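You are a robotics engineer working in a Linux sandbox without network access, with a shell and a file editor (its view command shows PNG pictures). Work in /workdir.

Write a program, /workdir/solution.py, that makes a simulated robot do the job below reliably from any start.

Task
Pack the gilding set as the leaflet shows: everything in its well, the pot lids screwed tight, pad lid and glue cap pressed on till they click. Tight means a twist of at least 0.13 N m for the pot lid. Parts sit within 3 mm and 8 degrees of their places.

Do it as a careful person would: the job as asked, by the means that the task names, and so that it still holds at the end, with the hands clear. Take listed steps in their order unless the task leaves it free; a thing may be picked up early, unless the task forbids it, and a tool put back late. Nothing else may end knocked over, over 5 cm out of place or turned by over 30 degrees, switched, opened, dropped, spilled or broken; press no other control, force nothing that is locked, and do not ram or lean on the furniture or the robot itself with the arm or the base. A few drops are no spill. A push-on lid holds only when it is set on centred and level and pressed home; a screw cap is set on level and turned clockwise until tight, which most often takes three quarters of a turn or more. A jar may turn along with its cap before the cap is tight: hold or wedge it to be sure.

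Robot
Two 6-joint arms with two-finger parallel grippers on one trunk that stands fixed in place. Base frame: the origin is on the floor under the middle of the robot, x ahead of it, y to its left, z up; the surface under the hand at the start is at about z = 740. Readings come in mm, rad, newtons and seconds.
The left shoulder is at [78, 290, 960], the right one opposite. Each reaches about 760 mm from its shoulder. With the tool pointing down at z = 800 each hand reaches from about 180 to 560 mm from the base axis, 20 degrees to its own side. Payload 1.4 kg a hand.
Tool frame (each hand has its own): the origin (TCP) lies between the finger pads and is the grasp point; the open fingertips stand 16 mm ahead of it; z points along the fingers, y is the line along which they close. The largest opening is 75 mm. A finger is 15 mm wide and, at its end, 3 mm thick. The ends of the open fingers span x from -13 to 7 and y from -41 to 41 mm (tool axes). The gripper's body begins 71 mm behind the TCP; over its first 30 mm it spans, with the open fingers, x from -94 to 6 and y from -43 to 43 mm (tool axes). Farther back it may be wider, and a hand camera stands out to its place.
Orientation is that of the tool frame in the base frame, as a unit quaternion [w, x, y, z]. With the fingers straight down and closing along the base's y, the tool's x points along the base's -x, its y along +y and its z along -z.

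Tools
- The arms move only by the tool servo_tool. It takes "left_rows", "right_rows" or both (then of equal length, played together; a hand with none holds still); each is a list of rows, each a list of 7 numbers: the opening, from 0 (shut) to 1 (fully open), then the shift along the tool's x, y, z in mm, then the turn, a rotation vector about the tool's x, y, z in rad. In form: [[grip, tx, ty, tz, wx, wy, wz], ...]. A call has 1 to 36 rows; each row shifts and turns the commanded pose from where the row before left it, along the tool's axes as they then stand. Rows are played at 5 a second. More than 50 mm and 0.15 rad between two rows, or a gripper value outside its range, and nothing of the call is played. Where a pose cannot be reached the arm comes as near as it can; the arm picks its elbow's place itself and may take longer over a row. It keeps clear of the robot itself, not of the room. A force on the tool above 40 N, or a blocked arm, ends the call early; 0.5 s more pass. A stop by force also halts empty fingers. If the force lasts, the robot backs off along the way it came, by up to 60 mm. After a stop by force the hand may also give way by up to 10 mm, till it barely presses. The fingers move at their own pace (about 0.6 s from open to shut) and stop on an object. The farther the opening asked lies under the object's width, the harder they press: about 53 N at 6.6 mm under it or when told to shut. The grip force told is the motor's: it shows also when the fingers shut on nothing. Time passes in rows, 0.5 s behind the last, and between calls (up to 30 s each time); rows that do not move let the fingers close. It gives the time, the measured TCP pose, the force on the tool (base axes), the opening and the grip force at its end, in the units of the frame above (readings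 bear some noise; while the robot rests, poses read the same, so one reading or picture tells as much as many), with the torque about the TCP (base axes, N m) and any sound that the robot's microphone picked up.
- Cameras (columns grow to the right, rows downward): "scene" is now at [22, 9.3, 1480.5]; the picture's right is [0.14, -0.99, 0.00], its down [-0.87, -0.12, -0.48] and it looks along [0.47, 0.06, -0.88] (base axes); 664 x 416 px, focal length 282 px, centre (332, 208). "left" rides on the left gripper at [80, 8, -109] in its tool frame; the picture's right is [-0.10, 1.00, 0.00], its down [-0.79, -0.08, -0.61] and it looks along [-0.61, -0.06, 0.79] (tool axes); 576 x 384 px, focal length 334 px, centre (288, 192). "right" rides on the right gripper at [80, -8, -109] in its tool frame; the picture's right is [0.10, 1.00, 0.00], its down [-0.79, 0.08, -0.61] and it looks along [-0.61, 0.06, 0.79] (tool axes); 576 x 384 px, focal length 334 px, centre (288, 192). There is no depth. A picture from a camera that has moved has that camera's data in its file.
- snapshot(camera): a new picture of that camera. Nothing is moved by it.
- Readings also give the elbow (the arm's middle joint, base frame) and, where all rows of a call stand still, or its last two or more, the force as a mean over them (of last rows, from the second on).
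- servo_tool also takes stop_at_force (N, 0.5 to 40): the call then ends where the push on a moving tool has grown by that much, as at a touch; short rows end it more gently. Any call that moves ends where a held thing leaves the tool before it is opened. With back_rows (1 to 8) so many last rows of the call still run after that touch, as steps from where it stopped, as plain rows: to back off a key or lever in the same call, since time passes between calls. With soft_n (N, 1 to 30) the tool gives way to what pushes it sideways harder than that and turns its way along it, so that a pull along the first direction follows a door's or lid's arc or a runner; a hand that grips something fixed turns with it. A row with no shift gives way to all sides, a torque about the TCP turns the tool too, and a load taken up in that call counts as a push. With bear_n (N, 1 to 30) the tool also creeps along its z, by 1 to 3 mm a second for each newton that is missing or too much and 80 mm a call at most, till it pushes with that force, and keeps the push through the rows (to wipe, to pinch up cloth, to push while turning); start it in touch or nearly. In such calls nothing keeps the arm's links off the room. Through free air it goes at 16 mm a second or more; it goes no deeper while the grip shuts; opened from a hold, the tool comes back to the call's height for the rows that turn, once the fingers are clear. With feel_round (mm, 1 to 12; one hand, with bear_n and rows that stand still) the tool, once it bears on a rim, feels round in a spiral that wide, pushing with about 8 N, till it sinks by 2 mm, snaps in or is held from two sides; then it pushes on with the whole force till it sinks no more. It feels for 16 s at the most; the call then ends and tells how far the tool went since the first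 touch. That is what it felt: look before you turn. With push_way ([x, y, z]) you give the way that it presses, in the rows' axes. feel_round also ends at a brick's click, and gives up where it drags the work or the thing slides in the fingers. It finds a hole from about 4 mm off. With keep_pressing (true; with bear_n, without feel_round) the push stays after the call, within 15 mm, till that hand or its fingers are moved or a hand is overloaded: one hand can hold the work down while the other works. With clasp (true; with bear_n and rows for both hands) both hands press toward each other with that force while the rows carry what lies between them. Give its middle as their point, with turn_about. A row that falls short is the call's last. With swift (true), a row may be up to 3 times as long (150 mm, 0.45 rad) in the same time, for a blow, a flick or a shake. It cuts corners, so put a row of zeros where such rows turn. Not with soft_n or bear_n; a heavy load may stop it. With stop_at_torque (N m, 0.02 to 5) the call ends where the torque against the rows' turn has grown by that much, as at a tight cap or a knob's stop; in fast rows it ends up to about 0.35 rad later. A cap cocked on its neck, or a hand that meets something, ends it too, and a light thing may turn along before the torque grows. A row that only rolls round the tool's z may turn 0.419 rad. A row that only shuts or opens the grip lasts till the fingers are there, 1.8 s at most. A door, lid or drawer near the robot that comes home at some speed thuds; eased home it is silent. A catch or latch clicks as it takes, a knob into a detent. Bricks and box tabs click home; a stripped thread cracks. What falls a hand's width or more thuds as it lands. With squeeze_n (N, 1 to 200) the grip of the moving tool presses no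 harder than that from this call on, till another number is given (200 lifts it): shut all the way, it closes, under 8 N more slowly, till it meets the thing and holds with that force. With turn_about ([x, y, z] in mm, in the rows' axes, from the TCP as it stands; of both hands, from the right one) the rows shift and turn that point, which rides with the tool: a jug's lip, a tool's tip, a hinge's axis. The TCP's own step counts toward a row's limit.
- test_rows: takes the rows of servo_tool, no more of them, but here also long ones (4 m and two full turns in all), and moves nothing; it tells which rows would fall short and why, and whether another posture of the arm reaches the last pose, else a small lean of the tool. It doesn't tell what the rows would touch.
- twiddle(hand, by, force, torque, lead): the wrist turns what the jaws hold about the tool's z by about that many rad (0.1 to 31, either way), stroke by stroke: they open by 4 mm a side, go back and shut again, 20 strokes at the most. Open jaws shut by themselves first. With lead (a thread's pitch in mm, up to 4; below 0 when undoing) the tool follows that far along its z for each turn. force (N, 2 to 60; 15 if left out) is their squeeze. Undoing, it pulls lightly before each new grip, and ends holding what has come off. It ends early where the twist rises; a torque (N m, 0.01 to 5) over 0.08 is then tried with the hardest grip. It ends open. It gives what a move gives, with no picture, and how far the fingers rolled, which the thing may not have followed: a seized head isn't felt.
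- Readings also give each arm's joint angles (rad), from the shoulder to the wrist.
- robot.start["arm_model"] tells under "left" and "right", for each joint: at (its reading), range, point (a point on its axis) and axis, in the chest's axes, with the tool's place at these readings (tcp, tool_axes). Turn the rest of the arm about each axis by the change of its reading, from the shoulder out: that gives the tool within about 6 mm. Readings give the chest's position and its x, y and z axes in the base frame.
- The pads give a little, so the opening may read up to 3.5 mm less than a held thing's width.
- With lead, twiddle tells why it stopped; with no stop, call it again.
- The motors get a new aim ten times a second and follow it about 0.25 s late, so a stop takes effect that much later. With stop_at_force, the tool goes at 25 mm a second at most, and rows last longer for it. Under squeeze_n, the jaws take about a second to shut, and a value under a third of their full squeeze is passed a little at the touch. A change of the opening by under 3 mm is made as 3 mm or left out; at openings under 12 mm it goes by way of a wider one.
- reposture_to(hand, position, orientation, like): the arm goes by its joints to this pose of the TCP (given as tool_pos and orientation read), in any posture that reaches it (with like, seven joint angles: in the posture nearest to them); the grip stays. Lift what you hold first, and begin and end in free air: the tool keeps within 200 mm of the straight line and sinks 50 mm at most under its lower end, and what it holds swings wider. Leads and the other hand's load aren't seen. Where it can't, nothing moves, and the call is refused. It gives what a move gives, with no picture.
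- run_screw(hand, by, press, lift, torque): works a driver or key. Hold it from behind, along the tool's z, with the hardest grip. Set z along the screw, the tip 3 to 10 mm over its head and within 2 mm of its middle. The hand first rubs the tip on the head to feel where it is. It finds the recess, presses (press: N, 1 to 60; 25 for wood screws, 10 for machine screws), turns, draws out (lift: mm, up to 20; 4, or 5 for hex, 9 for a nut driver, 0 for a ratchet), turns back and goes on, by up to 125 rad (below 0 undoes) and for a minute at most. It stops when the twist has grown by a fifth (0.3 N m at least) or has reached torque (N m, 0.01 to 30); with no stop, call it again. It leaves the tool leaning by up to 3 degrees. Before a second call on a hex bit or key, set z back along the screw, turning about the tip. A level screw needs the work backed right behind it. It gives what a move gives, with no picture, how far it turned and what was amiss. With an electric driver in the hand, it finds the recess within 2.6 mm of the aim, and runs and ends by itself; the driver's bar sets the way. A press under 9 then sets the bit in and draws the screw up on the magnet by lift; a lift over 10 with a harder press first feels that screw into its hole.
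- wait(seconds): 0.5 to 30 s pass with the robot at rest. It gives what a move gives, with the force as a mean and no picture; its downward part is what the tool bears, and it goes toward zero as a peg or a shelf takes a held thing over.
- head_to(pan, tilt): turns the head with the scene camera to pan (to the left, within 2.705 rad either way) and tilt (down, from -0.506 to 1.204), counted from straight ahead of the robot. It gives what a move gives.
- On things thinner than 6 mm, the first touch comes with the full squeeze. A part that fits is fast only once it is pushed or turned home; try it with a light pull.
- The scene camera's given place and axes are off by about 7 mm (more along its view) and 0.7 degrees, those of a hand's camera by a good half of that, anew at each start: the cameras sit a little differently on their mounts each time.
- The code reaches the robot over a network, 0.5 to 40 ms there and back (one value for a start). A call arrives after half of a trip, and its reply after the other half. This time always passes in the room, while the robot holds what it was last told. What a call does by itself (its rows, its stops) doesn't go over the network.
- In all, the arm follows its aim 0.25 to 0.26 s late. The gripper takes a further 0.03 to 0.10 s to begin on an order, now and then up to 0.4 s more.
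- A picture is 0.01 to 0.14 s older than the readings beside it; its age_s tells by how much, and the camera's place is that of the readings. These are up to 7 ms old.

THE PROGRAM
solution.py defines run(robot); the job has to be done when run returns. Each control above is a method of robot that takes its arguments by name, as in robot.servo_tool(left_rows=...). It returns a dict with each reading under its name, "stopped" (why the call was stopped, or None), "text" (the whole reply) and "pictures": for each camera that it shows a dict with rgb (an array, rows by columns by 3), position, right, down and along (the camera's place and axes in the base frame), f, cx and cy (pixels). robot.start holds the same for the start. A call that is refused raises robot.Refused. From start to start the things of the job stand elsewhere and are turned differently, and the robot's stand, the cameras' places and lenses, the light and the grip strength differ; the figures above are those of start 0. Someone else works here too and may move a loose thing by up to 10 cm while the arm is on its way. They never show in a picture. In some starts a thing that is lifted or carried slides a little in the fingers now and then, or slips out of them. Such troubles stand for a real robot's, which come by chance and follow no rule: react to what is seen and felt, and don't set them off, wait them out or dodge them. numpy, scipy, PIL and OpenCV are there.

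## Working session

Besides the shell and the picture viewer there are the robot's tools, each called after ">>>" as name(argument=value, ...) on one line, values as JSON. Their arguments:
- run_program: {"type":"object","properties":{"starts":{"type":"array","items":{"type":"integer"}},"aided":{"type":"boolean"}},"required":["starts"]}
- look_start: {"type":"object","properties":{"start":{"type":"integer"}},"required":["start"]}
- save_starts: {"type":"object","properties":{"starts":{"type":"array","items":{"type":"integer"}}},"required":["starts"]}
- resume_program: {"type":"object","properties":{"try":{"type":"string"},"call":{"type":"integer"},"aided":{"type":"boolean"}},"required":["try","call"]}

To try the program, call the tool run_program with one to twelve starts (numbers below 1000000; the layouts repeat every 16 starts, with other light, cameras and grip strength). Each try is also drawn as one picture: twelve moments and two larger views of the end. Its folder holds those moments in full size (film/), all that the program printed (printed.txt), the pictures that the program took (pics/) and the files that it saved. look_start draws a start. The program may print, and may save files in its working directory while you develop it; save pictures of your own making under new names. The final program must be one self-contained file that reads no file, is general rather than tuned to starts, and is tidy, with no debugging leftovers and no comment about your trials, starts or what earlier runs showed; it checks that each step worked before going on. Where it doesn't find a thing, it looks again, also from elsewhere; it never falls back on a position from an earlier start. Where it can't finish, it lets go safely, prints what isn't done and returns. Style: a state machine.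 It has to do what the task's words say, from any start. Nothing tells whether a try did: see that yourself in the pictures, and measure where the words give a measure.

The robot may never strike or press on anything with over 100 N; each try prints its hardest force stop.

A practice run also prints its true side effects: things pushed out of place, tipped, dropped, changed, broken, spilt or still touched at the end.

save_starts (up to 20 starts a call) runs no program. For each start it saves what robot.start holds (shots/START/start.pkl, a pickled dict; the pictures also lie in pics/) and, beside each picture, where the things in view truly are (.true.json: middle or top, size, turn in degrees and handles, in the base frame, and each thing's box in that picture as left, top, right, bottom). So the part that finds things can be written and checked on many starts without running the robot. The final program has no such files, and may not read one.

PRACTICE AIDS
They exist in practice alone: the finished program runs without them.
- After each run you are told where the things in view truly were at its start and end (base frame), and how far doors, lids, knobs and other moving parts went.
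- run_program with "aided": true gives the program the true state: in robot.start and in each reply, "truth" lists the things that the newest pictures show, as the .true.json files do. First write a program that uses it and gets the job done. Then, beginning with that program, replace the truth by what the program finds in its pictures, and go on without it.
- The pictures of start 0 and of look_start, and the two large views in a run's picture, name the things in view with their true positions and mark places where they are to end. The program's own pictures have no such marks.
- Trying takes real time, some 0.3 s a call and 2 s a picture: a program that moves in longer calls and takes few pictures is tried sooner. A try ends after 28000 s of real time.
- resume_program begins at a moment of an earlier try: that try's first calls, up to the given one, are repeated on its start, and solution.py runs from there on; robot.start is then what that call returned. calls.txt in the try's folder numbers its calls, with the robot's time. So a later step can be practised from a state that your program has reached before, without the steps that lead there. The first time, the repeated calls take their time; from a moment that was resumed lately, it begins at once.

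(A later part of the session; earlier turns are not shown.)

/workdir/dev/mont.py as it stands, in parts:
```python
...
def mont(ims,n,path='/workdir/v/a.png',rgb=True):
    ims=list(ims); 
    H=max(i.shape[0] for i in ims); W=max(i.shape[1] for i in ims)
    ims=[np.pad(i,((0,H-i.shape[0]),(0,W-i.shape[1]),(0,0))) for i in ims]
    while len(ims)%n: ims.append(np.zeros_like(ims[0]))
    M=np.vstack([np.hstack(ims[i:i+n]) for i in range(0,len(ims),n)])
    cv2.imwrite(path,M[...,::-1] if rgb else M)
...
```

```bash
cd /workdir; cat src/p2_vision.py; cat dev/build.py; cat dev/mont.py
```

```text
# ------------------------------------------------------------------------------------------------ pictures

def colour_maps(rgb):
    """For each colour of the set, how well each pixel of a white-balanced picture matches it (0 to 1)."""
    def step(value, low, high):
        return np.clip((value - low) / (high - low), 0, 1)

    smooth = cv2.GaussianBlur(rgb, (0, 0), 0.7) + 6
    red, green, blue = np.log(smooth).transpose(2, 0, 1)
    light = smooth.mean(2)
    return {
        "purple": step(blue - green, 0.25, 0.4) * step(red - green, 0.1, 0.2) * step(blue - red, -0.05, 0.05),
        "dark": step(smooth.max(2), 105, 75),
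        "light": light,
    }


class View:
    """A picture with its camera's pose; `covered` marks the pixels that the gripper hides."""

    def __init__(self, picture, pose, balance=np.ones(3), covered=None):
        self.rgb = picture["rgb"].astype(np.float32) * balance.astype(np.float32)
        self.pose = pose
        self.focal = picture["f"]
        self.centre = np.array([picture["cx"], picture["cy"]]) - 0.5
        self.maps = colour_maps(self.rgb)
        self.open = np.ones(self.rgb.shape[:2], np.float32) if covered is None else (~covered).astype(np.float32)

    def project(self, points, pose=None):
        pose = self.pose if pose is None else pose
        local = (points - pose[:3, 3]) @ pose[:3, :3]
        return local[..., :2] / np.maximum(local[..., 2:], 5) * self.focal + self.centre

    def rays(self, pixels):
        flat = (np.asarray(pixels, float) - self.centre) / self.focal
        return np.concatenate([flat, np.ones_like(flat[..., :1])], -1) @ self.pose[:3, :3].T

    def on_level(self, pixels, height):
        """Where the pixels' rays meet a level plane."""
        rays = self.rays(pixels)
        return self.pose[:3, 3] + rays * (height - self.pose[2, 3]) / np.minimum(rays[..., 2:], -0.02)


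def camera_pose(picture):
    axes = np.array([picture["right"], picture["down"], picture["along"]]).T
    return frame(Rotation.from_matrix(axes).as_matrix(), picture["position"])


def sample(image, pixels):
    """Image values at pixels (any array shape ending in 2); zero outside."""
    flat = np.asarray(pixels, np.float32).reshape(-1, 2)
    padded = np.pad(flat, ((0, -len(flat) % 256 + 256), (0, 0))).reshape(-1, 256, 2)
    values = cv2.remap(image, padded, None, cv2.INTER_LINEAR).reshape((-1,) + image.shape[2:])
    return values[:len(flat)].reshape(np.shape(pixels)[:-1] + image.shape[2:])


@dataclass
class Outline:
    """Points on a model's edges, their directions, and the colour that lies to the edge's inner side."""
    points: np.ndarray
    tangents: np.ndarray
    outward: np.ndarray
    colours: np.ndarray

    @staticmethod
    def join(outlines):
        return Outline(*(np.concatenate([getattr(o, name) for o in outlines])
                         for name in ("points", "tangents", "outward", "colours")))

    def where(self, keep):
        return Outline(self.points[keep], self.tangents[keep], self.outward[keep], self.colours[keep])


def trace(corners, colour, spacing, outward, closed=True):
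    """Outline along a polyline; `outward` gives the outer side for points and tangents."""
    corners = np.asarray(corners, float)
    if closed:
        corners = np.vstack([corners, corners[:1]])
    steps = np.diff(corners, axis=0)
    run = np.append(0, np.cumsum(norm(steps, axis=1)))
    count = max(int(run[-1] / spacing), 3)
    at = (np.arange(count) + 0.5) * run[-1] / count
    leg = np.searchsorted(run, at) - 1
    tangents = unit(steps[leg])
    points = corners[leg] + tangents * (at - run[leg])[:, None]
    return Outline(points, tangents, outward(points, tangents), np.full(count, colour, dtype="U12"))


def flat_trace(corners, colour, spacing, sign=1):
    """Outline round a level, counter-clockwise polygon; the colour lies inside, or outside for sign -1."""
    return trace(corners, colour, spacing, lambda points, tangents: sign * np.cross(tangents, UP))


STEP = 0.5
SIDE_STEPS = 4


def edge_profiles(view, pose, outline, reach):
    """Edge strength across each outline point, `reach` pixels to both sides."""
    points = apply(pose, outline.points)
    pixels = view.project(points)
    along = unit(view.project(points + 0.2 * outline.tangents @ pose[:3, :3].T) - pixels)
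    normals = along[:, ::-1] * [1, -1]
    outward = view.project(points + 0.2 * outline.outward @ pose[:3, :3].T) - pixels
    normals *= np.where((outward * normals).sum(1) < 0, -1, 1)[:, None]
    count = int(reach / STEP) + SIDE_STEPS + 1
    offsets = np.arange(-count, count + 1) * STEP
    lines = pixels[:, None] + normals[:, None] * offsets[:, None]
    colour = sample(view.rgb, lines)
    slope = gaussian_filter1d(colour, 0.75 / STEP, axis=1, order=1) / STEP
    strength = np.sqrt((slope ** 2).mean(2))
    inner, outer = slice(None, -2 * SIDE_STEPS), slice(2 * SIDE_STEPS, None)
    middle = slice(SIDE_STEPS, -SIDE_STEPS)
    strength = strength[:, middle]
    for name in np.unique(outline.colours):
        rows = outline.colours == name
        strength[rows] = EDGE_RULES.get(name, colour_edge)(view, name, lines[rows], strength[rows], slope[rows][:, middle],
                                                           colour[rows])
    seen = sample(view.open, lines) > 0.99
    seen = seen[:, inner] & seen[:, middle] & seen[:, outer]
    return pixels, normals, offsets[middle], strength * seen, seen[:, count - SIDE_STEPS]


def sides_of(values):
    """Values a little inside and a little outside of each place on the search lines."""
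    return values[:, :-2 * SIDE_STEPS], values[:, 2 * SIDE_STEPS:]


def colour_edge(view, name, lines, strength, slope, colour):
    inside, outside = sides_of(sample(view.maps[name], lines))
    return strength * np.clip(2 * (inside - outside), 0, 1)


def tray_edge(view, name, lines, strength, slope, colour):
    inside = sides_of(sample(view.maps["purple"], lines))[0]
    return np.maximum(-slope.mean(2), 0) * (inside > 0.5)


def label_edge(view, name, lines, strength, slope, colour):
    return colour_edge(view, "purple", lines, strength, slope, colour)


def finger_edge(view, name, lines, strength, slope, colour):
    return np.maximum(slope.mean(2), 0) * (sides_of(colour.mean(2))[0] < 95)


EDGE_RULES = {"tray": tray_edge, "label": label_edge, "finger": finger_edge}
EDGE_FLOOR = 2.5


def match_edges(view, pose, outline, reach):
    """The image edge that belongs to each outline point: pixels, normals, weights, and which points are in sight."""
    pixels, normals, offsets, strength, seen = edge_profiles(view, pose, outline, reach)
    peaks = (strength[:, 1:-1] >= strength[:, :-2]) & (strength[:, 1:-1] > strength[:, 2:])
    rating = np.sqrt(strength[:, 1:-1]) * peaks * np.exp(-0.5 * (offsets[1:-1] / reach) ** 2)
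    best = rating.argmax(1) + 1
    rows = np.arange(len(best))
    before, peak, after = (strength[rows, best + k] for k in (-1, 0, 1))
    fine = np.clip(0.5 * (before - after) / np.minimum(before - 2 * peak + after, -1e-6), -0.5, 0.5)
    weights = np.clip(peak / EDGE_FLOOR - 1, 0, 1) * (rating.max(1) > 0)
    return pixels + normals * (offsets[best] + fine * STEP)[:, None], normals, weights, seen


@dataclass
class Fit:
    pose: np.ndarray
    share: float
    count: float
    spread: np.ndarray


def fit_pose(views, pose, outline_in, reaches, spread, prior=None, pivot=(0, 0, 0)):
    """Moves a model till its outline lies on the pictures' edges.

    `spread` is how far the pose may stray from `prior`, as a shift of the pivot and a turn about it in world axes.
    The result tells which share of the outline in sight found an edge, and how well the pose is pinned down.
    """
    to_pivot = shift(*pivot)
    prior = (pose if prior is None else prior) @ to_pivot
    spread = np.asarray(spread, float)
    stiffness = np.diag(spread ** -2 if spread.ndim == 1 else 0) if spread.ndim == 1 else inv(spread)
    for reach in reaches:
        found = []
        for view in views:
            outline = outline_in(view, pose)
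            found.append((view, outline.points, *match_edges(view, pose, outline, reach)))
        for _ in range(3):
            centre = pose @ to_pivot
            normal, pull = stiffness.copy(), stiffness @ gap(centre, prior)
            agreeing = in_sight = 0
            for view, points, targets, normals, weights, seen in found:
                world = apply(pose, points)
                local = (world - view.pose[:3, 3]) @ view.pose[:3, :3]
                depth = np.maximum(local[:, 2:], 5)
                misfit = ((targets - view.project(world)) * normals).sum(1)
                slope = np.hstack([normals, -(normals * local[:, :2]).sum(1, keepdims=True) / depth]) * view.focal / depth
                slope = slope @ view.pose[:3, :3].T
                jacobian = np.hstack([slope, np.cross(world - centre[:3, 3], slope)])
                scale = max(0.45, reach / 4)
                trust = weights / (1 + (misfit / scale) ** 2) / (1.6 * scale) ** 2
                normal += jacobian.T @ (jacobian * trust[:, None])
                pull += jacobian.T @ (misfit * trust)
                agreeing += (weights * (abs(misfit) < 1.0)).sum()
                in_sight += seen.sum()
            pose = nudged(centre, np.linalg.solve(normal, pull)) @ inv(to_pivot)
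    return Fit(pose, agreeing / max(in_sight, 1), agreeing, np.sqrt(np.diag(inv(normal))))


# ----------------------------------------------------------------------------------- the gripper in its picture

CAMERA_AXIS = np.array([-0.6093, -0.0598, 0.7907])
CAMERA_RIGHT = np.array([-0.0976, 0.9952, 0.0])
CAMERA_PLACE = np.array([80.0, 8.0, -109.5])
FINGER_EDGES = (  # of the left gripper when shut: which finger, which way its outer side faces along y, corners
    (1, 1, [(3.3, 24.96, -68.8), (4.25, 24.35, -52.4), (5.7, 22.37, -48.2), (5.5, 7.5, -12.4), (5.4, 2.68, 15.0)]),
    (1, -1, [(-46.9, 1.94, -31.3), (-34.7, 1.11, -18.0), (-18.1, 0.0, 0.6), (-5.4, 0.0, 14.8), (4.7, 0.09, 15.1)]),
    (-1, -1, [(5.75, -24.97, -61.9), (5.8, -24.9, -54.4), (5.8, -7.29, -12.5), (5.6, -2.64, 14.7)]),
    (-1, 1, [(-56.1, -2.65, -41.3), (-37.5, -1.34, -20.9), (-17.9, -0.05, 1.0), (-5.4, 0.0, 14.8), (4.8, -0.11, 15.0)]))


def nominal_mount(side):
    """The hand camera's pose in the tool frame, as built."""
    along, right = unit(CAMERA_AXIS * [1, side, 1]), CAMERA_RIGHT * [side, 1, 1]
    right = unit(right - along * (right @ along))
    return frame(np.array([right, np.cross(along, right), along]).T, CAMERA_PLACE * [1, side, 1])


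def finger_corners(side, opening):
    return [(finger * side, facing * side, (np.array(corners) + [0, finger * opening / 2, 0]) * [1, side, 1])
            for finger, facing, corners in FINGER_EDGES]


def finger_outline(side, opening):
    return Outline.join([trace(corners, "finger", 1.5, lambda points, _: np.tile([0.0, facing, 0.0], (len(points), 1)), False)
                         for _, facing, corners in finger_corners(side, opening)])


def measure_mount(side, shots):
    """Where the camera really sits, from the fingers' outline in (picture, opening) pairs."""
    mount = nominal_mount(side)
    views = {View(picture, mount): finger_outline(side, opening) for picture, opening in shots}
    fits = [fit_pose(views, shift(x, 0, z), lambda view, _: views[view], (24, 14, 8, 4, 2, 2), [4, 4, 4, 0.004, 0.004, 0.004],
                     np.eye(4), CAMERA_PLACE * [1, side, 1]) for x, z in ((0, 0), (4, -3), (-4, 3), (3, 4), (-3, -4))]
    best = max(fits, key=lambda fit: fit.count)
    return inv(best.pose) @ mount, best.share


def gripper_cover(picture, side, mount, opening):
    """The pixels that the gripper hides."""
    covered = np.zeros(picture["rgb"].shape[:2], np.uint8)

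    def fill(points):
        local = apply(inv(mount), points)
        pixels = local[:, :2] / np.maximum(local[:, 2:], 5) * picture["f"] + [picture["cx"] - 0.5, picture["cy"] - 0.5]
        cv2.fillPoly(covered, [np.round(pixels).astype(np.int32)], 1)

    edges = finger_corners(side, opening)
    for (finger, _, outer), (_, _, inner) in (edges[:2], edges[2:]):
        root = finger * (opening / 2 + np.array([3.0, 25.0]))
        fill(np.vstack([outer, inner[::-1], [(-75, root[0], -70), (-60, root[1], -75)]]))
    fill([(6, y, z) for y, z in ((-66, -61), (66, -61), (66, -100), (-66, -100))])
    return cv2.dilate(covered, np.ones((3, 3), np.uint8)) > 0


# ------------------------------------------------------------------------------------------------ the tray

TABLE_TOP, BOARD_TOP, TRAY_TOP = 740.0, 751.0, 768.0
TRAY_SIZE = (290.0, 150.0)
TRAY_FACE = (285.64, 144.93)
BOARD_SIZE, BOARD_CENTRE = (740.0, 310.0), (0.0, -35.0)
POT_WELLS = (-102.5, -34.17, 34.17, 102.5)
LABEL_ROW, LABEL_SIZE = 14.3, (24.0, 7.0)
WELLS = {  # middle (to the right, to the back) and size; one number is a diameter
    **{f"pot {i}": ((u, 40.15), (37.4, 37.4)) for i, u in enumerate(POT_WELLS)},
    "sponge 0": ((-122.57, -35.23), (18.3, 52.5)), "sponge 1": ((-88.41, -35.23), (18.3, 52.5)),
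    "pad": ((-44.19, -35.23), (36.5, 36.5)), "star": ((2.01, -35.23), (25.33, 25.33)),
    "heart": ((42.19, -35.23), (25.33, 25.33)), "dropper": ((82.39, -35.23), (25.23,)), "brush": ((122.58, -35.23), (27.23,))}


def rectangle(width, depth, z=0.0, rounding=0.0):
    corners = [(sx * (width / 2 - rounding) + rounding * np.cos(a), sy * (depth / 2 - rounding) + rounding * np.sin(a), z)
               for k, (sx, sy) in enumerate(((1, 1), (-1, 1), (-1, -1), (1, -1)))
               for a in (k + np.linspace(0, 1, 4 if rounding else 1)) * np.pi / 2]
    return np.array(corners)


def circle(radius, z=0.0, corners=40):
    angles = np.arange(corners) * 2 * np.pi / corners
    return np.column_stack([radius * np.cos(angles), radius * np.sin(angles), np.full(corners, z)])


def well_rim(name):
    centre, size = WELLS[name]
    return (rectangle(*size) if len(size) == 2 else circle(size[0] / 2)) + [*centre, 0]


TRAY_OUTLINE = Outline.join([flat_trace(rectangle(*TRAY_FACE, z=-0.2), "tray", 4)]
                            + [flat_trace(well_rim(name), "tray", 2.5, -1) for name in WELLS])


def tray_plan():
    """The tray's top at one pixel per mm, with 200 mm of margin: 1 on bright purple, else -1."""
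    plan = np.full((550, 690), -1, np.float32)
    for corners, value in [(rectangle(*TRAY_FACE), 1)] + [(well_rim(name), -1) for name in WELLS if name != "pad"]:
        cv2.fillPoly(plan, [np.round(corners[:, :2] + [345, 275]).astype(np.int32)], value)
    return cv2.GaussianBlur(plan, (0, 0), 2)


def bright_purple(view):
    vivid = (view.rgb[..., 2] - view.rgb[..., 1]) * (view.maps["purple"] > 0.5)
    return vivid > 0.6 * np.percentile(vivid[vivid > 0], 80) if (vivid > 0).sum() > 50 else np.zeros(vivid.shape, bool)


def aim_at_tray(view, tray):
    """The camera pose, turned by up to 9 degrees, under which the tray's plan best matches the picture."""
    rows, columns = np.mgrid[4:view.rgb.shape[0]:8, 4:view.rgb.shape[1]:8]
    votes = ((bright_purple(view) * 2.0 - 1) * view.open)[rows, columns].ravel()
    rays = view.rays(np.column_stack([columns.ravel(), rows.ravel()])) @ view.pose[:3, :3]
    plan = tray_plan()

    def rating(pose):
        local = inv(tray) @ pose
        directions = rays @ local[:3, :3].T
        hits = local[:2, 3] - directions[:, :2] * local[2, 3] / np.minimum(directions[:, 2:], -0.05)
        return votes @ plan[np.clip(hits[:, 1] + 275, 0, 549).astype(int), np.clip(hits[:, 0] + 345, 0, 689).astype(int)]

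    angles = np.radians(np.arange(-9, 9.1, 1.0))
    return max((view.pose @ from_vector([0, 0, 0, a, b, c]) for a in angles for b in angles for c in np.radians([-4, 0, 4])),
               key=rating)


def find_tray(view):
    """The tray's pose (x to the right, y to the back, origin on its top) from the scene camera, or None."""
    count, labels, stats, _ = cv2.connectedComponentsWithStats((view.maps["purple"] > 0.5).astype(np.uint8))
    for label in np.argsort(-stats[1:, cv2.CC_STAT_AREA])[:3] + 1:
        rows, columns = np.nonzero(labels == label)
        points = view.on_level(np.column_stack([columns, rows]), TRAY_TOP)[:, :2].astype(np.float32)
        centre, size, angle = cv2.minAreaRect(points)
        if abs(max(size) - TRAY_SIZE[0]) < 30 and abs(min(size) - TRAY_SIZE[1]) < 25:
            yaw = np.radians(angle) + (np.pi / 2 if size[0] < size[1] else 0)
            fits = [fit_pose([view], upright(*centre, TRAY_TOP, yaw + turn), lambda *_: TRAY_OUTLINE, (3, 2, 1.5, 1.5),
                             [10, 10, 10, 0.012, 0.012, 0.05]) for turn in (0, np.pi)]
            best = max(fits, key=lambda fit: fit.share)
            if best.share > 0.5:
                return best.pose
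    return None
import glob,sys
src=''.join(open(f).read() for f in sorted(glob.glob('/workdir/src/p*.py')))
open('/workdir/dev/prog.py','w').write(src)
if len(sys.argv)>1:
    extra='' if sys.argv[1]=='final' else open('/workdir/dev/rec.py').read()+(open(sys.argv[1]).read() if sys.argv[1]!='dev' else '')
    open('/workdir/solution.py','w').write(src+extra)
import cv2,numpy as np
def mont(ims,n,path='/workdir/v/a.png',rgb=True):
    ims=list(ims); 
    H=max(i.shape[0] for i in ims); W=max(i.shape[1] for i in ims)
    ims=[np.pad(i,((0,H-i.shape[0]),(0,W-i.shape[1]),(0,0))) for i in ims]
    while len(ims)%n: ims.append(np.zeros_like(ims[0]))
    M=np.vstack([np.hstack(ims[i:i+n]) for i in range(0,len(ims),n)])
    cv2.imwrite(path,M[...,::-1] if rgb else M)
def up(im,k): return cv2.resize(np.ascontiguousarray(im),None,fx=k,fy=k,interpolation=cv2.INTER_CUBIC)
```

```bash
cd /workdir; cat dev/base.py; cat solution.py; cat dev/t1.py
```

```text
import time, pickle, numpy as np
from scipy.spatial.transform import Rotation as Rot
DOWN=np.diag([-1.,1,-1])
def rv(v): return Rot.from_rotvec(v).as_matrix()
def vr(R): return Rot.from_matrix(R).as_rotvec()
def Rx(a): return rv([a,0,0])
def Ry(a): return rv([0,a,0])
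def Rz(a): return rv([0,0,a])
def T(R=np.eye(3),p=(0,0,0)):
    M=np.eye(4); M[:3,:3]=R; M[:3,3]=p; return M
inv=np.linalg.inv
def pose(r,h):
    q=r[h+'_orientation']
    return T(Rot.from_quat([q[1],q[2],q[3],q[0]]).as_matrix(), r[h+'_tool_pos'])
def campose(p):
    R=np.array([p['right'],p['down'],p['along']]).T
    return T(Rot.from_matrix(R).as_matrix(),p['position'])
class Dev:
    def __init__(s,robot):
        s.robot=robot; s.r=robot.start; s.cmd={h:pose(s.r,h) for h in('left','right')}; s.g={h:min(1,s.r[h+'_grip_width']/75) for h in s.cmd}; s.log=[]
    def rows(s,A,B,g,step=40,astep=0.12,hold=0):
        w=vr(A[:3,:3].T@B[:3,:3]); d=B[:3,3]-A[:3,3]
        n=int(max(1,np.ceil(np.linalg.norm(d)/step),np.ceil(np.linalg.norm(w)/astep)))
        rows=[[g,*((A[:3,:3]@rv(w*i/n)).T@d/n),*(w/n)] for i in range(n)]+[[g,0,0,0,0,0,0]]*hold
        return [[float(x) for x in r] for r in rows]
    def go(s,h,B,g=None,step=40,astep=0.12,hold=0,**kw):
        if g is not None: s.g[h]=g
        rows=s.rows(s.cmd[h],B,s.g[h],step,astep,hold)
        for i in range(0,len(rows),36):
            s.r=s.robot.servo_tool(**{h+'_rows':rows[i:i+36]},**kw)
            if s.r['stopped']: print('STOPPED',s.r['stopped']); break
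        s.cmd[h]=B.copy()
        return s.r
    def err(s,h):
        P=pose(s.r,h); B=s.cmd[h]
        return np.round(P[:3,3]-B[:3,3],1), np.round(np.degrees(vr(P[:3,:3]@B[:3,:3].T)),2)
    def snap(s,c,tag=''):
        r=s.robot.snapshot(camera=c)
        s.log.append(dict(cam=c,tag=tag,pic=r['pictures'][c],r={k:v for k,v in s.r.items() if k not in('pictures','truth')},truth=r.get('truth'),cmd={k:v.copy() for k,v in s.cmd.items()}))
        return r['pictures'][c]
    def save(s): pickle.dump(s.log,open('log.pkl','wb'))

# kinematics
SIDE={'left':1,'right':-1}
LIM=np.array([[-2.58309,3.01942],[-1.53589,2.05949],[0.03491,3.05433],[-1.53589,1.53589],[0.03491,3.10669],[-2.05949,2.05949]])
def fk_model(m,q,chest=(0,0,960)):
    M=np.eye(4)
    for i in range(7):
        a=np.array(m['axis'][i]); p=np.array(m['point'][i])
        if np.linalg.norm(a)<.5: continue
        R=rv(a/np.linalg.norm(a)*(q[i]-m['at'][i])); M=M@T(R,p-R@p)
    return T(p=chest)@M@T(Rot.from_matrix(np.array(m['tool_axes']).T).as_matrix(),m['tcp'])
def ik(h,P):
    s=SIDE[h]; R=P[:3,:3]; W=P[:3,3]+R@np.array([-44.,0,-166.4])-np.array([60,300*s,960.])
    az=np.arctan2(W[1],W[0]); Ra=Rz(az).T@R; z=Ra[:,2]
    yaw=np.arcsin(np.clip(z[1],-1,1)); pitch=np.arctan2(z[0],z[2])%(2*np.pi)
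    r=np.hypot(W[0],W[1])-20-73.9*np.sin(pitch); hz=W[2]-73.9*np.cos(pitch)
    c=(r*r+hz*hz-264**2-252.2**2)/(2*264*252.2)
    e=np.arccos(np.clip(c,-1,1))
    q2=np.arctan2(r,hz)-np.arctan2(252.2*np.sin(e),264+252.2*np.cos(e))
    q4=e+0.2402; q5=pitch-q2-q4
    Rr=(Ry(pitch)@Rx(-yaw)).T@Ra; roll=np.arctan2(Rr[1,0],Rr[0,0])
    return np.array([-s*az,q2,q4,q5,np.pi/2+s*yaw,-s*roll]), 516.2-np.hypot(r,hz)
import cv2
def backproj(pic,uv,z,C=None):
    C=campose(pic) if C is None else C
    uv=np.asarray(uv,float); d=np.stack([(uv[...,0]-pic['cx'])/pic['f'],(uv[...,1]-pic['cy'])/pic['f'],np.ones(uv.shape[:-1])],-1)@C[:3,:3].T
    return C[:3,3]+d*((z-C[2,3])/d[...,2])[...,None]
def project(pic,P,C=None):
    C=campose(pic) if C is None else C
    q=(np.asarray(P,float)-C[:3,3])@C[:3,:3]
    return np.stack([pic['cx']+pic['f']*q[...,0]/q[...,2],pic['cy']+pic['f']*q[...,1]/q[...,2]],-1)
def purple(rgb):
    f=rgb.astype(np.float32)+8
    return (f[...,2]/f[...,1]>1.45)&(f[...,0]/f[...,1]>1.2)&(f[...,2]>f[...,0]*.95)
def tray_centre(pic):
    n,lab,st,ce=cv2.connectedComponentsWithStats(purple(pic['rgb']).astype(np.uint8))
    i=1+np.argmax(st[1:,4]); ys,xs=np.nonzero(lab==i)
    P=backproj(pic,np.c_[xs,ys],768)[:,:2].astype(np.float32)
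    r=cv2.minAreaRect(P); print(r)
    return np.array([*r[0],759])
def feasible(h,P,mm=8,am=.04):
    q,m=ik(h,P); return m>mm and (q>LIM[:,0]+am).all() and (q<LIM[:,1]-am).all()
def goto(d,h,B,g=None,hold=1,**kw):
    d.cmd[h]=pose(d.r,h); return d.go(h,B,g,hold=hold,**kw)
import sys; sys.path.insert(0,'/workdir/dev')
from base import *
def run(robot):
    d=Dev(robot)
    park={'left':T(DOWN,[250,480,1000]),'right':T(DOWN,[250,-480,1000])}
    for h in park: d.go(h,park[h],hold=1)
    d.snap('scene','park')
    things={(t['name'],tuple(t['centre'])):t for t in robot.start['truth']+d.log[-1]['truth']}
    c=tray_centre(d.log[-1]['pic'])
    rng=np.random.default_rng(int(d.r['left_tool_pos'][0]*10))
    for h in ('left','right'):
        s=SIDE[h]
        goto(d,h,T(Ry(-1.2)@DOWN,[480,s*380,1150]))
        for g in (1,0.75,0.5,0.25,0.0,1.0):
            d.go(h,d.cmd[h],g=g,hold=3); d.snap(h,'grip')
        goto(d,h,T(DOWN,[350,s*250,930]))
        k=0
        while k<6:
            p=c+[rng.uniform(-90,60),rng.uniform(-120,120),rng.uniform(70,130)]
            R=Rz(rng.uniform(-1.3,1.3))@Ry(rng.uniform(-.55,.3))@Rx(rng.uniform(-.25,.25))@DOWN
            if not feasible(h,T(R,p)): continue
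            goto(d,h,T(R,p),hold=2); d.snap(h,'tray'); k+=1
        for t in sorted(things.values(),key=lambda t:t['centre'][0]):
            p=np.array(t['centre'])
            if 'gilding' in t['name'] or (p[1]>30)!=(s>0): continue
            az=np.arctan2(p[1]-s*300,p[0]-60)
            P=pose(d.r,h); P[2,3]=max(P[2,3],860); goto(d,h,P,hold=0)
            for up,turn in((860,0),(t['foot_top_z'][1]+28,rng.uniform(-.6,.6))):
                for tilt in np.arange(0,.8,.05):
                    B=T(Rz(az+turn)@Ry(-tilt)@DOWN,[p[0],p[1],up])
                    if feasible(h,B): break
                else: continue
                if up==860: B[:3,3]=p-B[:3,2]*(up-p[2])
                goto(d,h,B,hold=1); d.snap(h,t['name'])
        P=pose(d.r,h); P[2,3]=900; goto(d,h,P,hold=0)
        goto(d,h,park[h])
    goto(d,'left',T(DOWN,[420,130,900]))
    for yaw in (0,1.0,-1.0):
        goto(d,'left',T(Rz(yaw)@DOWN,[420,130,900]))
        goto(d,'right',T(Rz(1.57)@Ry(-.8)@DOWN,[400,-110,1020]),hold=2)
        d.snap('right','other'); d.snap('left','other'); d.snap('scene','other')
    d.log.append(dict(tag='things',things=things,cam=''))
    d.save()
from prog import *
import pickle,time
from mont import *
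np.set_printoptions(precision=2,suppress=True,linewidth=170)
V,side,E,X0=pickle.load(open('fm.pkl','rb'))
ims=[]
for s in range(16):
    d=pickle.load(open(f'/workdir/shots/{s}/start.pkl','rb'))
    for h in SIDES:
        t=time.time(); m,sh=measure_mount(SIDES[h],[(d['pictures'][h],d[h+'_grip_width'])]); t=time.time()-t
        e=E[str(s),h]; X=shift(3.2,.5*SIDES[h],1.5)@X0[h]@from_vector(np.r_[e[3:],e[:3]])
        if s<5: print(s,h,round(sh,2),gap(X,m)*[1,1,1,57,57,57],round(t,2))
        if s in(1,3):
            c=gripper_cover(d['pictures'][h],SIDES[h],m,75); im=d['pictures'][h]['rgb'].copy(); im[c,0]+=60; ims.append(im[::-1,::-1])
for run in ('005_start0','005_start14','006_start1','006_start4'):
    L=pickle.load(open(f'/workdir/runs/{run}/log.pkl','rb')); p=L[0]['pic']; tr=find_tray(View(p,camera_pose(p))); print(run,tr[:3,3],np.degrees(heading(tr)),np.degrees(lean(tr)))
for h in SIDES:
    G=[e for e in L if e['tag']=='grip' and e['cam']==h]
    m,sh=measure_mount(SIDES[h],[(e['pic'],e['r'][h+'_grip_width']) for e in G[:4]]);print(sh,m[:3,3])
    e=G[3]; c=gripper_cover(e['pic'],SIDES[h],m,e['r'][h+'_grip_width']); im=e['pic']['rgb'].copy(); im[c,0]+=50; ims.append(im[::-1,::-1])
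mont(ims,3)
```

View /workdir/start0/pics/000_scene.png

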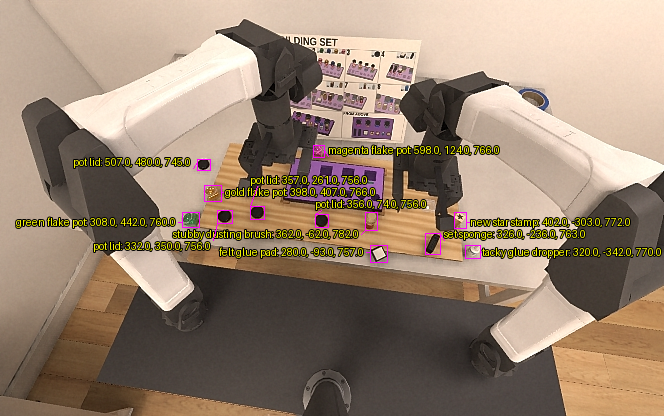

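```bash
cd /workdir; cat layouts.txt | head -80; cat shots/0/pics/*scene*.true.json | head -120
```

```text
START 0 ['time_s', 'things']
   blue flake pot [422.0, 301.0, 766.0] [36.0, 36.0, 30.0] -143.0 0 [751.0, 781.0] 
   felt glue pad [280.0, -93.0, 757.0] [35.0, 35.0, 19.0] -145.0 19 [740.0, 774.0] 
   glue pad lid [447.0, -230.0, 757.0] [35.0, 35.0, 12.0] -90.0 0 [751.0, 763.0] 
   gold flake pot [398.0, 407.0, 766.0] [36.0, 36.0, 30.0] 132.0 0 [751.0, 781.0] 
   green flake pot [308.0, 442.0, 760.0] [36.0, 36.0, 30.0] 102.0 20 [740.0, 780.0] 
   magenta flake pot [598.0, 124.0, 766.0] [36.0, 36.0, 30.0] -96.0 0 [751.0, 781.0] 
   new heart stamp [474.0, -274.0, 772.0] [24.0, 24.0, 42.0] -1.0 0 [751.0, 793.0] 
   new star stamp [402.0, -303.0, 772.0] [24.0, 24.0, 42.0] 57.0 0 [751.0, 793.0] 
   pot lid [332.0, 350.0, 756.0] [38.0, 37.0, 11.0] -90.0 0 [751.0, 762.0] 
   pot lid [356.0, 74.0, 756.0] [38.0, 37.0, 11.0] 113.0 0 [751.0, 762.0] 
   pot lid [357.0, 261.0, 756.0] [38.0, 37.0, 11.0] -108.0 0 [751.0, 762.0] 
   pot lid [507.0, 480.0, 745.0] [38.0, 37.0, 11.0] -99.0 0 [740.0, 751.0] 
   set sponge [326.0, -236.0, 763.0] [17.0, 51.0, 25.0] 66.0 0 [751.0, 776.0] 
   set sponge [547.0, -198.0, 763.0] [17.0, 51.0, 25.0] -128.0 0 [751.0, 776.0] 
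   stubby dusting brush [362.0, -62.0, 782.0] [30.0, 30.0, 63.0] -108.0 0 [751.0, 814.0] 
   tacky glue dropper [320.0, -342.0, 770.0] [24.0, 24.0, 60.0] -133.0 0 [740.0, 800.0] 
START 1 ['time_s', 'things']
   blue flake pot [464.0, 336.0, 766.0] [36.0, 36.0, 30.0] 80.0 0 [751.0, 781.0] 
   dropper cap [618.0, -67.0, 748.0] [16.0, 16.0, 22.0] 4.0 90 [740.0, 756.0] 
   felt glue pad [488.0, -411.0, 749.0] [35.0, 35.0, 19.0] -69.0 0 [740.0, 759.0] 
   gilding set project board [447.0, 0.0, 748.0] [740.0, 310.0, 17.0] -90.0 0 [740.0, 757.0] 
   gold flake pot [400.0, 312.0, 766.0] [36.0, 36.0, 30.0] -46.0 0 [751.0, 781.0] 
   green flake pot [376.0, 233.0, 766.0] [36.0, 36.0, 30.0] 38.0 0 [751.0, 781.0] 
   new heart stamp [515.0, -347.0, 772.0] [24.0, 24.0, 42.0] 77.0 0 [751.0, 793.0] 
   new star stamp [412.0, -279.0, 772.0] [24.0, 24.0, 42.0] -48.0 0 [751.0, 793.0] 
   pot lid [287.0, 106.0, 755.0] [38.0, 37.0, 11.0] -66.0 32 [736.0, 773.0] 
   pot lid [332.0, 300.0, 756.0] [38.0, 37.0, 11.0] -90.0 0 [751.0, 762.0] 
   pot lid [365.0, 110.0, 756.0] [38.0, 37.0, 11.0] -123.0 0 [751.0, 762.0] 
   pot lid [552.0, 358.0, 756.0] [38.0, 37.0, 11.0] 117.0 0 [751.0, 762.0] 
   set sponge [332.0, -163.0, 763.0] [17.0, 51.0, 25.0] -32.0 0 [751.0, 776.0] 
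   set sponge [347.0, -265.0, 763.0] [17.0, 51.0, 25.0] -90.0 0 [751.0, 776.0] 
   stubby dusting brush [632.0, -402.0, 754.0] [30.0, 30.0, 63.0] 56.0 88 [736.0, 773.0] 
   tacky glue dropper [643.0, -278.0, 752.0] [24.0, 24.0, 60.0] 92.0 90 [738.0, 766.0] 
START 2 ['time_s', 'things']
   blue flake pot [626.0, 421.0, 755.0] [36.0, 36.0, 30.0] 94.0 0 [740.0, 770.0] 
   felt glue pad [631.0, -215.0, 749.0] [35.0, 35.0, 19.0] 125.0 0 [740.0, 759.0] 
   glue pad lid [464.0, -170.0, 757.0] [35.0, 35.0, 12.0] 158.0 0 [751.0, 763.0] 
   gold flake pot [426.0, 411.0, 766.0] [36.0, 36.0, 30.0] -52.0 0 [751.0, 781.0] 
   green flake pot [335.0, 179.0, 766.0] [36.0, 36.0, 30.0] 8.0 0 [751.0, 781.0] 
   magenta flake pot [267.0, 374.0, 755.0] [36.0, 36.0, 30.0] -11.0 0 [740.0, 770.0] 
   new heart stamp [466.0, -240.0, 772.0] [24.0, 24.0, 42.0] 59.0 0 [751.0, 793.0] 
   new star stamp [394.0, -252.0, 772.0] [24.0, 24.0, 42.0] 150.0 0 [751.0, 793.0] 
   pot lid [345.0, 394.0, 756.0] [38.0, 37.0, 11.0] -167.0 0 [751.0, 762.0] 
   pot lid [410.0, 496.0, 745.0] [38.0, 37.0, 11.0] -111.0 0 [740.0, 751.0] 
   pot lid [419.0, 309.0, 756.0] [38.0, 37.0, 11.0] -69.0 0 [751.0, 762.0] 
   pot lid [599.0, 216.0, 756.0] [38.0, 37.0, 11.0] 157.0 0 [751.0, 762.0] 
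   set sponge [264.0, -271.0, 752.0] [17.0, 51.0, 25.0] 170.0 0 [740.0, 765.0] 
   set sponge [335.0, -238.0, 763.0] [17.0, 51.0, 25.0] 8.0 0 [751.0, 776.0] 
   stubby dusting brush [460.0, -326.0, 771.0] [30.0, 30.0, 63.0] -121.0 0 [740.0, 803.0] 
   tacky glue dropper [615.0, -22.0, 770.0] [24.0, 24.0, 60.0] 146.0 0 [740.0, 800.0] 
START 3 ['time_s', 'things']
   blue flake pot [562.0, 309.0, 766.0] [36.0, 36.0, 30.0] -141.0 0 [751.0, 781.0] 
   felt glue pad [368.0, 120.0, 760.0] [35.0, 35.0, 19.0] 108.0 0 [751.0, 770.0] 
   glue pad lid [454.0, -216.0, 757.0] [35.0, 35.0, 12.0] -104.0 0 [751.0, 763.0] 
   gold flake pot [407.0, 350.0, 766.0] [36.0, 36.0, 30.0] -90.0 0 [751.0, 781.0] 
   green flake pot [301.0, 84.0, 766.0] [36.0, 36.0, 30.0] -127.0 0 [751.0, 781.0] 
   magenta flake pot [277.0, 407.0, 761.0] [36.0, 36.0, 30.0] 110.0 21 [739.0, 784.0] 
   new heart stamp [473.0, -299.0, 772.0] [24.0, 24.0, 42.0] 25.0 0 [751.0, 793.0] 
   new star stamp [356.0, -276.0, 772.0] [24.0, 24.0, 42.0] -132.0 0 [751.0, 793.0] 
   pot lid [332.0, 350.0, 756.0] [38.0, 37.0, 11.0] -90.0 0 [751.0, 762.0] 
   pot lid [383.0, 427.0, 754.0] [38.0, 37.0, 11.0] -44.0 28 [736.0, 771.0] 
   pot lid [473.0, 278.0, 756.0] [38.0, 37.0, 11.0] -147.0 0 [751.0, 762.0] 
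   pot lid [568.0, 232.0, 756.0] [38.0, 37.0, 11.0] 81.0 0 [751.0, 762.0] 
   set sponge [347.0, -215.0, 763.0] [17.0, 51.0, 25.0] -90.0 0 [751.0, 776.0] 
   set sponge [403.0, -343.0, 758.0] [17.0, 51.0, 25.0] -167.0 14 [740.0, 777.0] 
   stubby dusting brush [290.0, -339.0, 771.0] [30.0, 30.0, 63.0] 146.0 0 [740.0, 803.0] 
   tacky glue dropper [619.0, -349.0, 752.0] [24.0, 24.0, 60.0] 29.0 90 [735.0, 769.0] 
START 4 ['time_s', 'things']
   blue flake pot [419.0, 450.0, 766.0] [36.0, 36.0, 30.0] 32.0 0 [751.0, 781.0] 
   felt glue pad [308.0, 137.0, 760.0] [35.0, 35.0, 19.0] 164.0 0 [751.0, 770.0] 
   glue pad lid [454.0, -161.0, 757.0] [35.0, 35.0, 12.0] 77.0 0 [751.0, 763.0] 
   gold flake pot [357.0, 400.0, 766.0] [36.0, 36.0, 30.0] -90.0 0 [751.0, 781.0] 
   green flake pot [212.0, 166.0, 758.0] [36.0, 36.0, 30.0] 164.0 90 [740.0, 776.0] 
   magenta flake pot [244.0, 346.0, 766.0] [36.0, 36.0, 30.0] -84.0 0 [751.0, 781.0] 
   new heart stamp [431.0, -213.0, 772.0] [24.0, 24.0, 42.0] -17.0 0 [751.0, 793.0] 
   new star stamp [312.0, -255.0, 772.0] [24.0, 24.0, 42.0] -21.0 0 [751.0, 793.0] 
   pot lid [269.0, 259.0, 756.0] [38.0, 37.0, 11.0] 101.0 0 [751.0, 762.0] 
   pot lid [282.0, 400.0, 756.0] [38.0, 37.0, 11.0] -90.0 0 [751.0, 762.0] 
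   pot lid [314.0, 485.0, 752.0] [38.0, 37.0, 11.0] -39.0 20 [737.0, 766.0] 
{"time_s": 0.0, "things": [{"name": "magenta flake pot", "centre": [598.0, 124.0, 766.0], "size": [36.0, 36.0, 30.0], "yaw": -96.0, "tilt": 0, "foot_top_z": [751.0, 781.0], "box": [313, 145, 324, 157]}, {"name": "gold flake pot", "centre": [398.0, 407.0, 766.0], "size": [36.0, 36.0, 30.0], "yaw": 132.0, "tilt": 0, "foot_top_z": [751.0, 781.0], "box": [204, 185, 221, 201]}, {"name": "blue flake pot", "centre": [422.0, 301.0, 766.0], "size": [36.0, 36.0, 30.0], "yaw": -143.0, "tilt": 0, "foot_top_z": [751.0, 781.0]}, {"name": "green flake pot", "centre": [308.0, 442.0, 760.0], "size": [36.0, 36.0, 30.0], "yaw": 102.0, "tilt": 20, "foot_top_z": [740.0, 780.0], "box": [182, 212, 199, 227]}, {"name": "set sponge", "centre": [547.0, -198.0, 763.0], "size": [17.0, 51.0, 25.0], "yaw": -128.0, "tilt": 0, "foot_top_z": [751.0, 776.0]}, {"name": "set sponge", "centre": [326.0, -236.0, 763.0], "size": [17.0, 51.0, 25.0], "yaw": 66.0, "tilt": 0, "foot_top_z": [751.0, 776.0], "box": [425, 233, 440, 254]}, {"name": "felt glue pad", "centre": [280.0, -93.0, 757.0], "size": [35.0, 35.0, 19.0], "yaw": -145.0, "tilt": 19, "foot_top_z": [740.0, 774.0], "box": [370, 245, 387, 262]}, {"name": "new star stamp", "centre": [402.0, -303.0, 772.0], "size": [24.0, 24.0, 42.0], "yaw": 57.0, "tilt": 0, "foot_top_z": [751.0, 793.0], "box": [454, 212, 466, 228]}, {"name": "new heart stamp", "centre": [474.0, -274.0, 772.0], "size": [24.0, 24.0, 42.0], "yaw": -1.0, "tilt": 0, "foot_top_z": [751.0, 793.0]}, {"name": "tacky glue dropper", "centre": [320.0, -342.0, 770.0], "size": [24.0, 24.0, 60.0], "yaw": -133.0, "tilt": 0, "foot_top_z": [740.0, 800.0], "box": [465, 245, 480, 258]}, {"name": "stubby dusting brush", "centre": [362.0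, -62.0, 782.0], "size": [30.0, 30.0, 63.0], "yaw": -108.0, "tilt": 0, "foot_top_z": [751.0, 814.0], "box": [365, 212, 377, 230]}, {"name": "pot lid", "centre": [332.0, 350.0, 756.0], "size": [38.0, 37.0, 11.0], "yaw": -90.0, "tilt": 0, "foot_top_z": [751.0, 762.0], "box": [217, 210, 232, 223]}, {"name": "pot lid", "centre": [356.0, 74.0, 756.0], "size": [38.0, 37.0, 11.0], "yaw": 113.0, "tilt": 0, "foot_top_z": [751.0, 762.0], "box": [315, 214, 328, 227]}, {"name": "pot lid", "centre": [357.0, 261.0, 756.0], "size": [38.0, 37.0, 11.0], "yaw": -108.0, "tilt": 0, "foot_top_z": [751.0, 762.0], "box": [250, 206, 264, 219]}, {"name": "pot lid", "centre": [507.0, 480.0, 745.0], "size": [38.0, 37.0, 11.0], "yaw": -99.0, "tilt": 0, "foot_top_z": [740.0, 751.0], "box": [197, 159, 210, 170]}, {"name": "glue pad lid", "centre": [447.0, -230.0, 757.0], "size": [35.0, 35.0, 12.0], "yaw": -90.0, "tilt": 0, "foot_top_z": [751.0, 763.0]}]}
```

```bash
cd /workdir/dev; cat > show.py <<'E'
import pickle,sys
from mont import *
L=pickle.load(open('/workdir/runs/006_start1/log.pkl','rb'))
for i,e in enumerate(L): print(i,e['cam'],e['tag'],end=' | ')
E
python show.py; python - <<'E'
import pickle,sys
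sys.path.insert(0,'/workdir/dev')
from mont import *
L=pickle.load(open('/workdir/runs/006_start1/log.pkl','rb'))
S=[e for e in L if e['tag'] not in('grip','tray','park','other','things')]
mont([S[i]['pic']['rgb'][::-1,::-1] for i in (0,1,4,5,6,7,14,15,16)],3)
E
```

```text
0 scene park | 1 left grip | 2 left grip | 3 left grip | 4 left grip | 5 left grip | 6 left grip | 7 left tray | 8 left tray | 9 left tray | 10 left tray | 11 left tray | 12 left tray | 13 left pot lid | 14 left pot lid | 15 left pot lid | 16 left pot lid | 17 left pot lid | 18 left pot lid | 19 left green flake pot | 20 left green flake pot | 21 left gold flake pot | 22 left gold flake pot | 23 left blue flake pot | 24 left blue flake pot | 25 left pot lid | 26 left pot lid | 27 left magenta flake pot | 28 left magenta flake pot | 29 right grip | 30 right grip | 31 right grip | 32 right grip | 33 right grip | 34 right grip | 35 right tray | 36 right tray | 37 right tray | 38 right tray | 39 right tray | 40 right tray | 41 right set sponge | 42 right set sponge | 43 right set sponge | 44 right set sponge | 45 right new star stamp | 46 right new star stamp | 47 right felt glue pad | 48 right felt glue pad | 49 right new heart stamp | 50 right new heart stamp | 51 right dropper cap | 52 right dropper cap | 53 right stubby dusting brush | 54 right stubby dusting brush | 55 right tacky glue dropper | 56 right tacky glue dropper | 57 right other | 58 left other | 59 scene other | 60 right other | 61 left other | 62 scene other | 63 right other | 64 left other | 65 scene other | 66  things | 
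```

View /workdir/v/a.png

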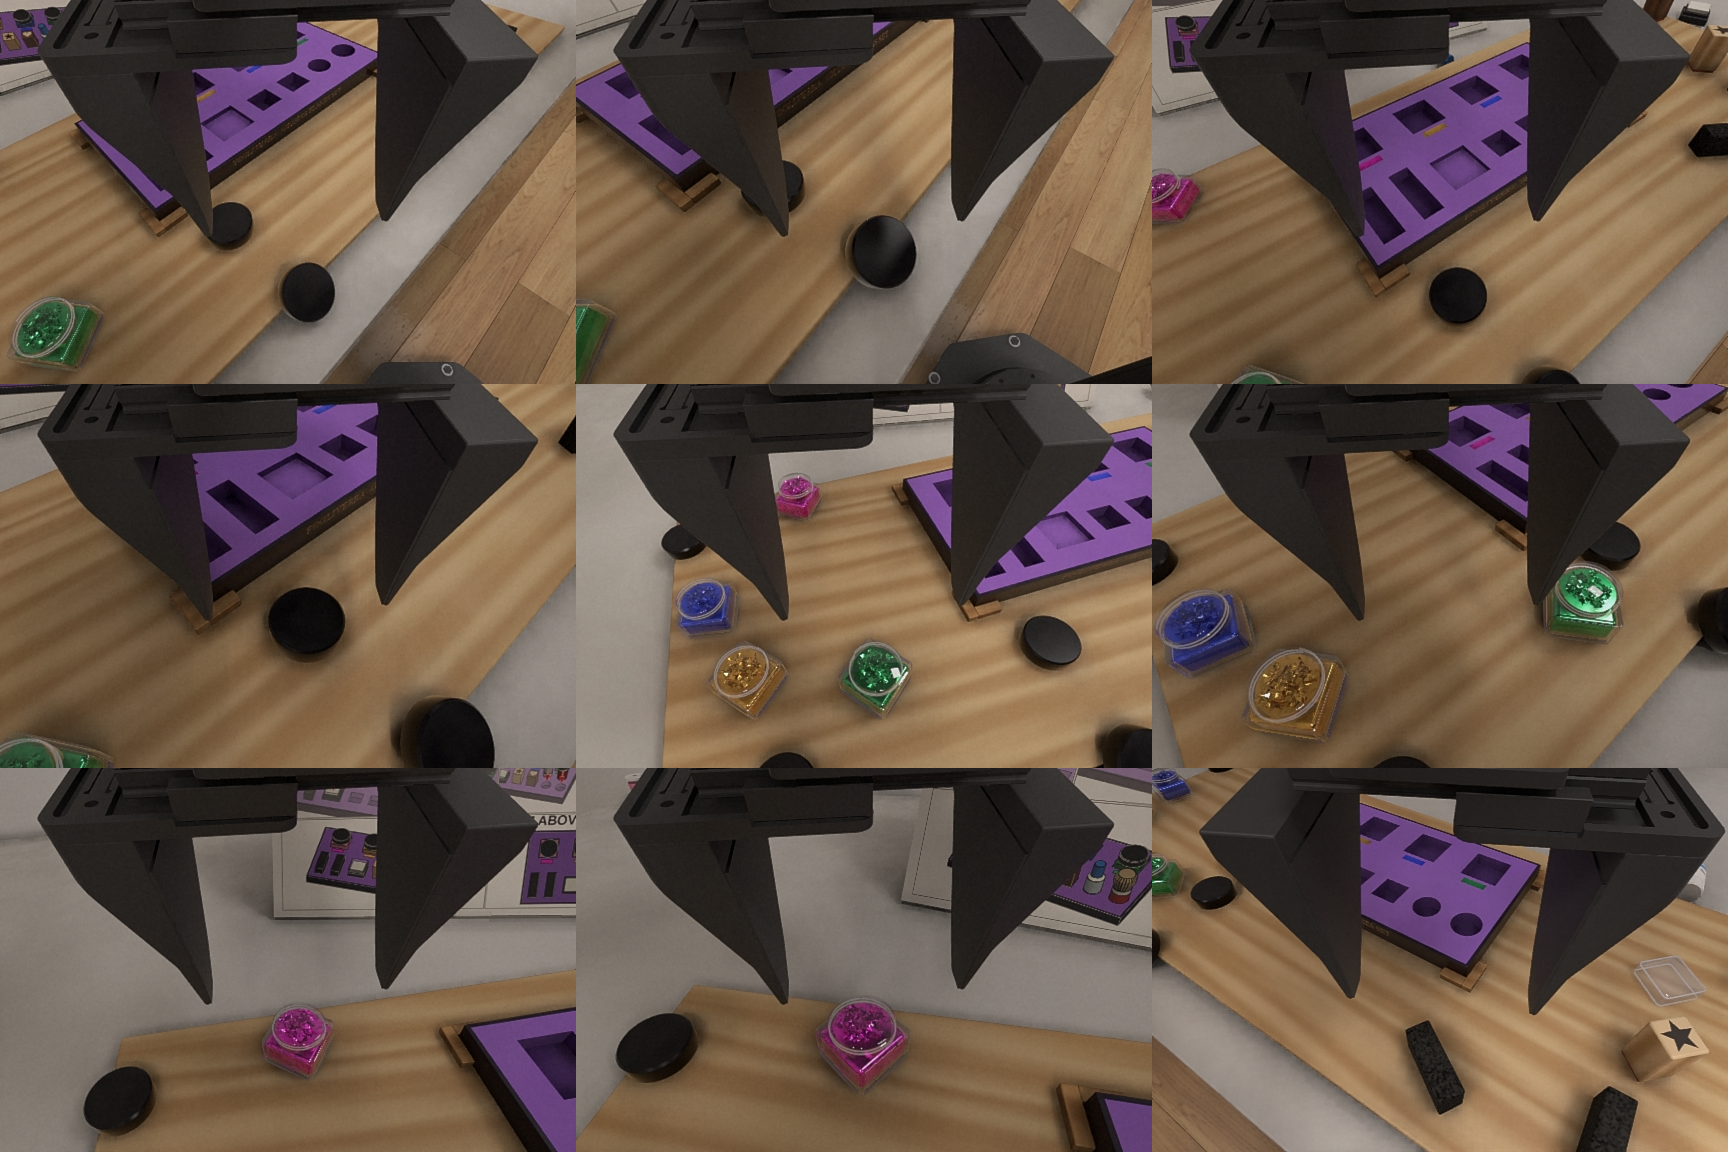

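```bash
cd /workdir/dev; python - <<'E'
import pickle,sys
sys.path.insert(0,'/workdir/dev')
from mont import *
L=pickle.load(open('/workdir/runs/006_start1/log.pkl','rb'))
L4=pickle.load(open('/workdir/runs/006_start4/log.pkl','rb'))
print([(i,e['tag']) for i,e in enumerate(L4) if e['tag'] not in('grip','tray','park','other','things')])
mont([L[i]['pic']['rgb'][::-1,::-1] for i in (46,48,50,52,54,56)],3)
E
```

```text
[(13, 'green flake pot'), (14, 'green flake pot'), (15, 'magenta flake pot'), (16, 'magenta flake pot'), (17, 'pot lid'), (18, 'pot lid'), (19, 'pot lid'), (20, 'pot lid'), (21, 'felt glue pad'), (22, 'felt glue pad'), (23, 'pot lid'), (24, 'pot lid'), (25, 'gold flake pot'), (26, 'gold flake pot'), (27, 'blue flake pot'), (28, 'blue flake pot'), (29, 'pot lid'), (30, 'pot lid'), (43, 'set sponge'), (44, 'set sponge'), (45, 'new star stamp'), (46, 'new star stamp'), (47, 'new heart stamp'), (48, 'new heart stamp'), (49, 'stubby dusting brush'), (50, 'stubby dusting brush'), (51, 'glue pad lid'), (52, 'glue pad lid'), (53, 'set sponge'), (54, 'set sponge'), (55, 'tacky glue dropper'), (56, 'tacky glue dropper')]
```

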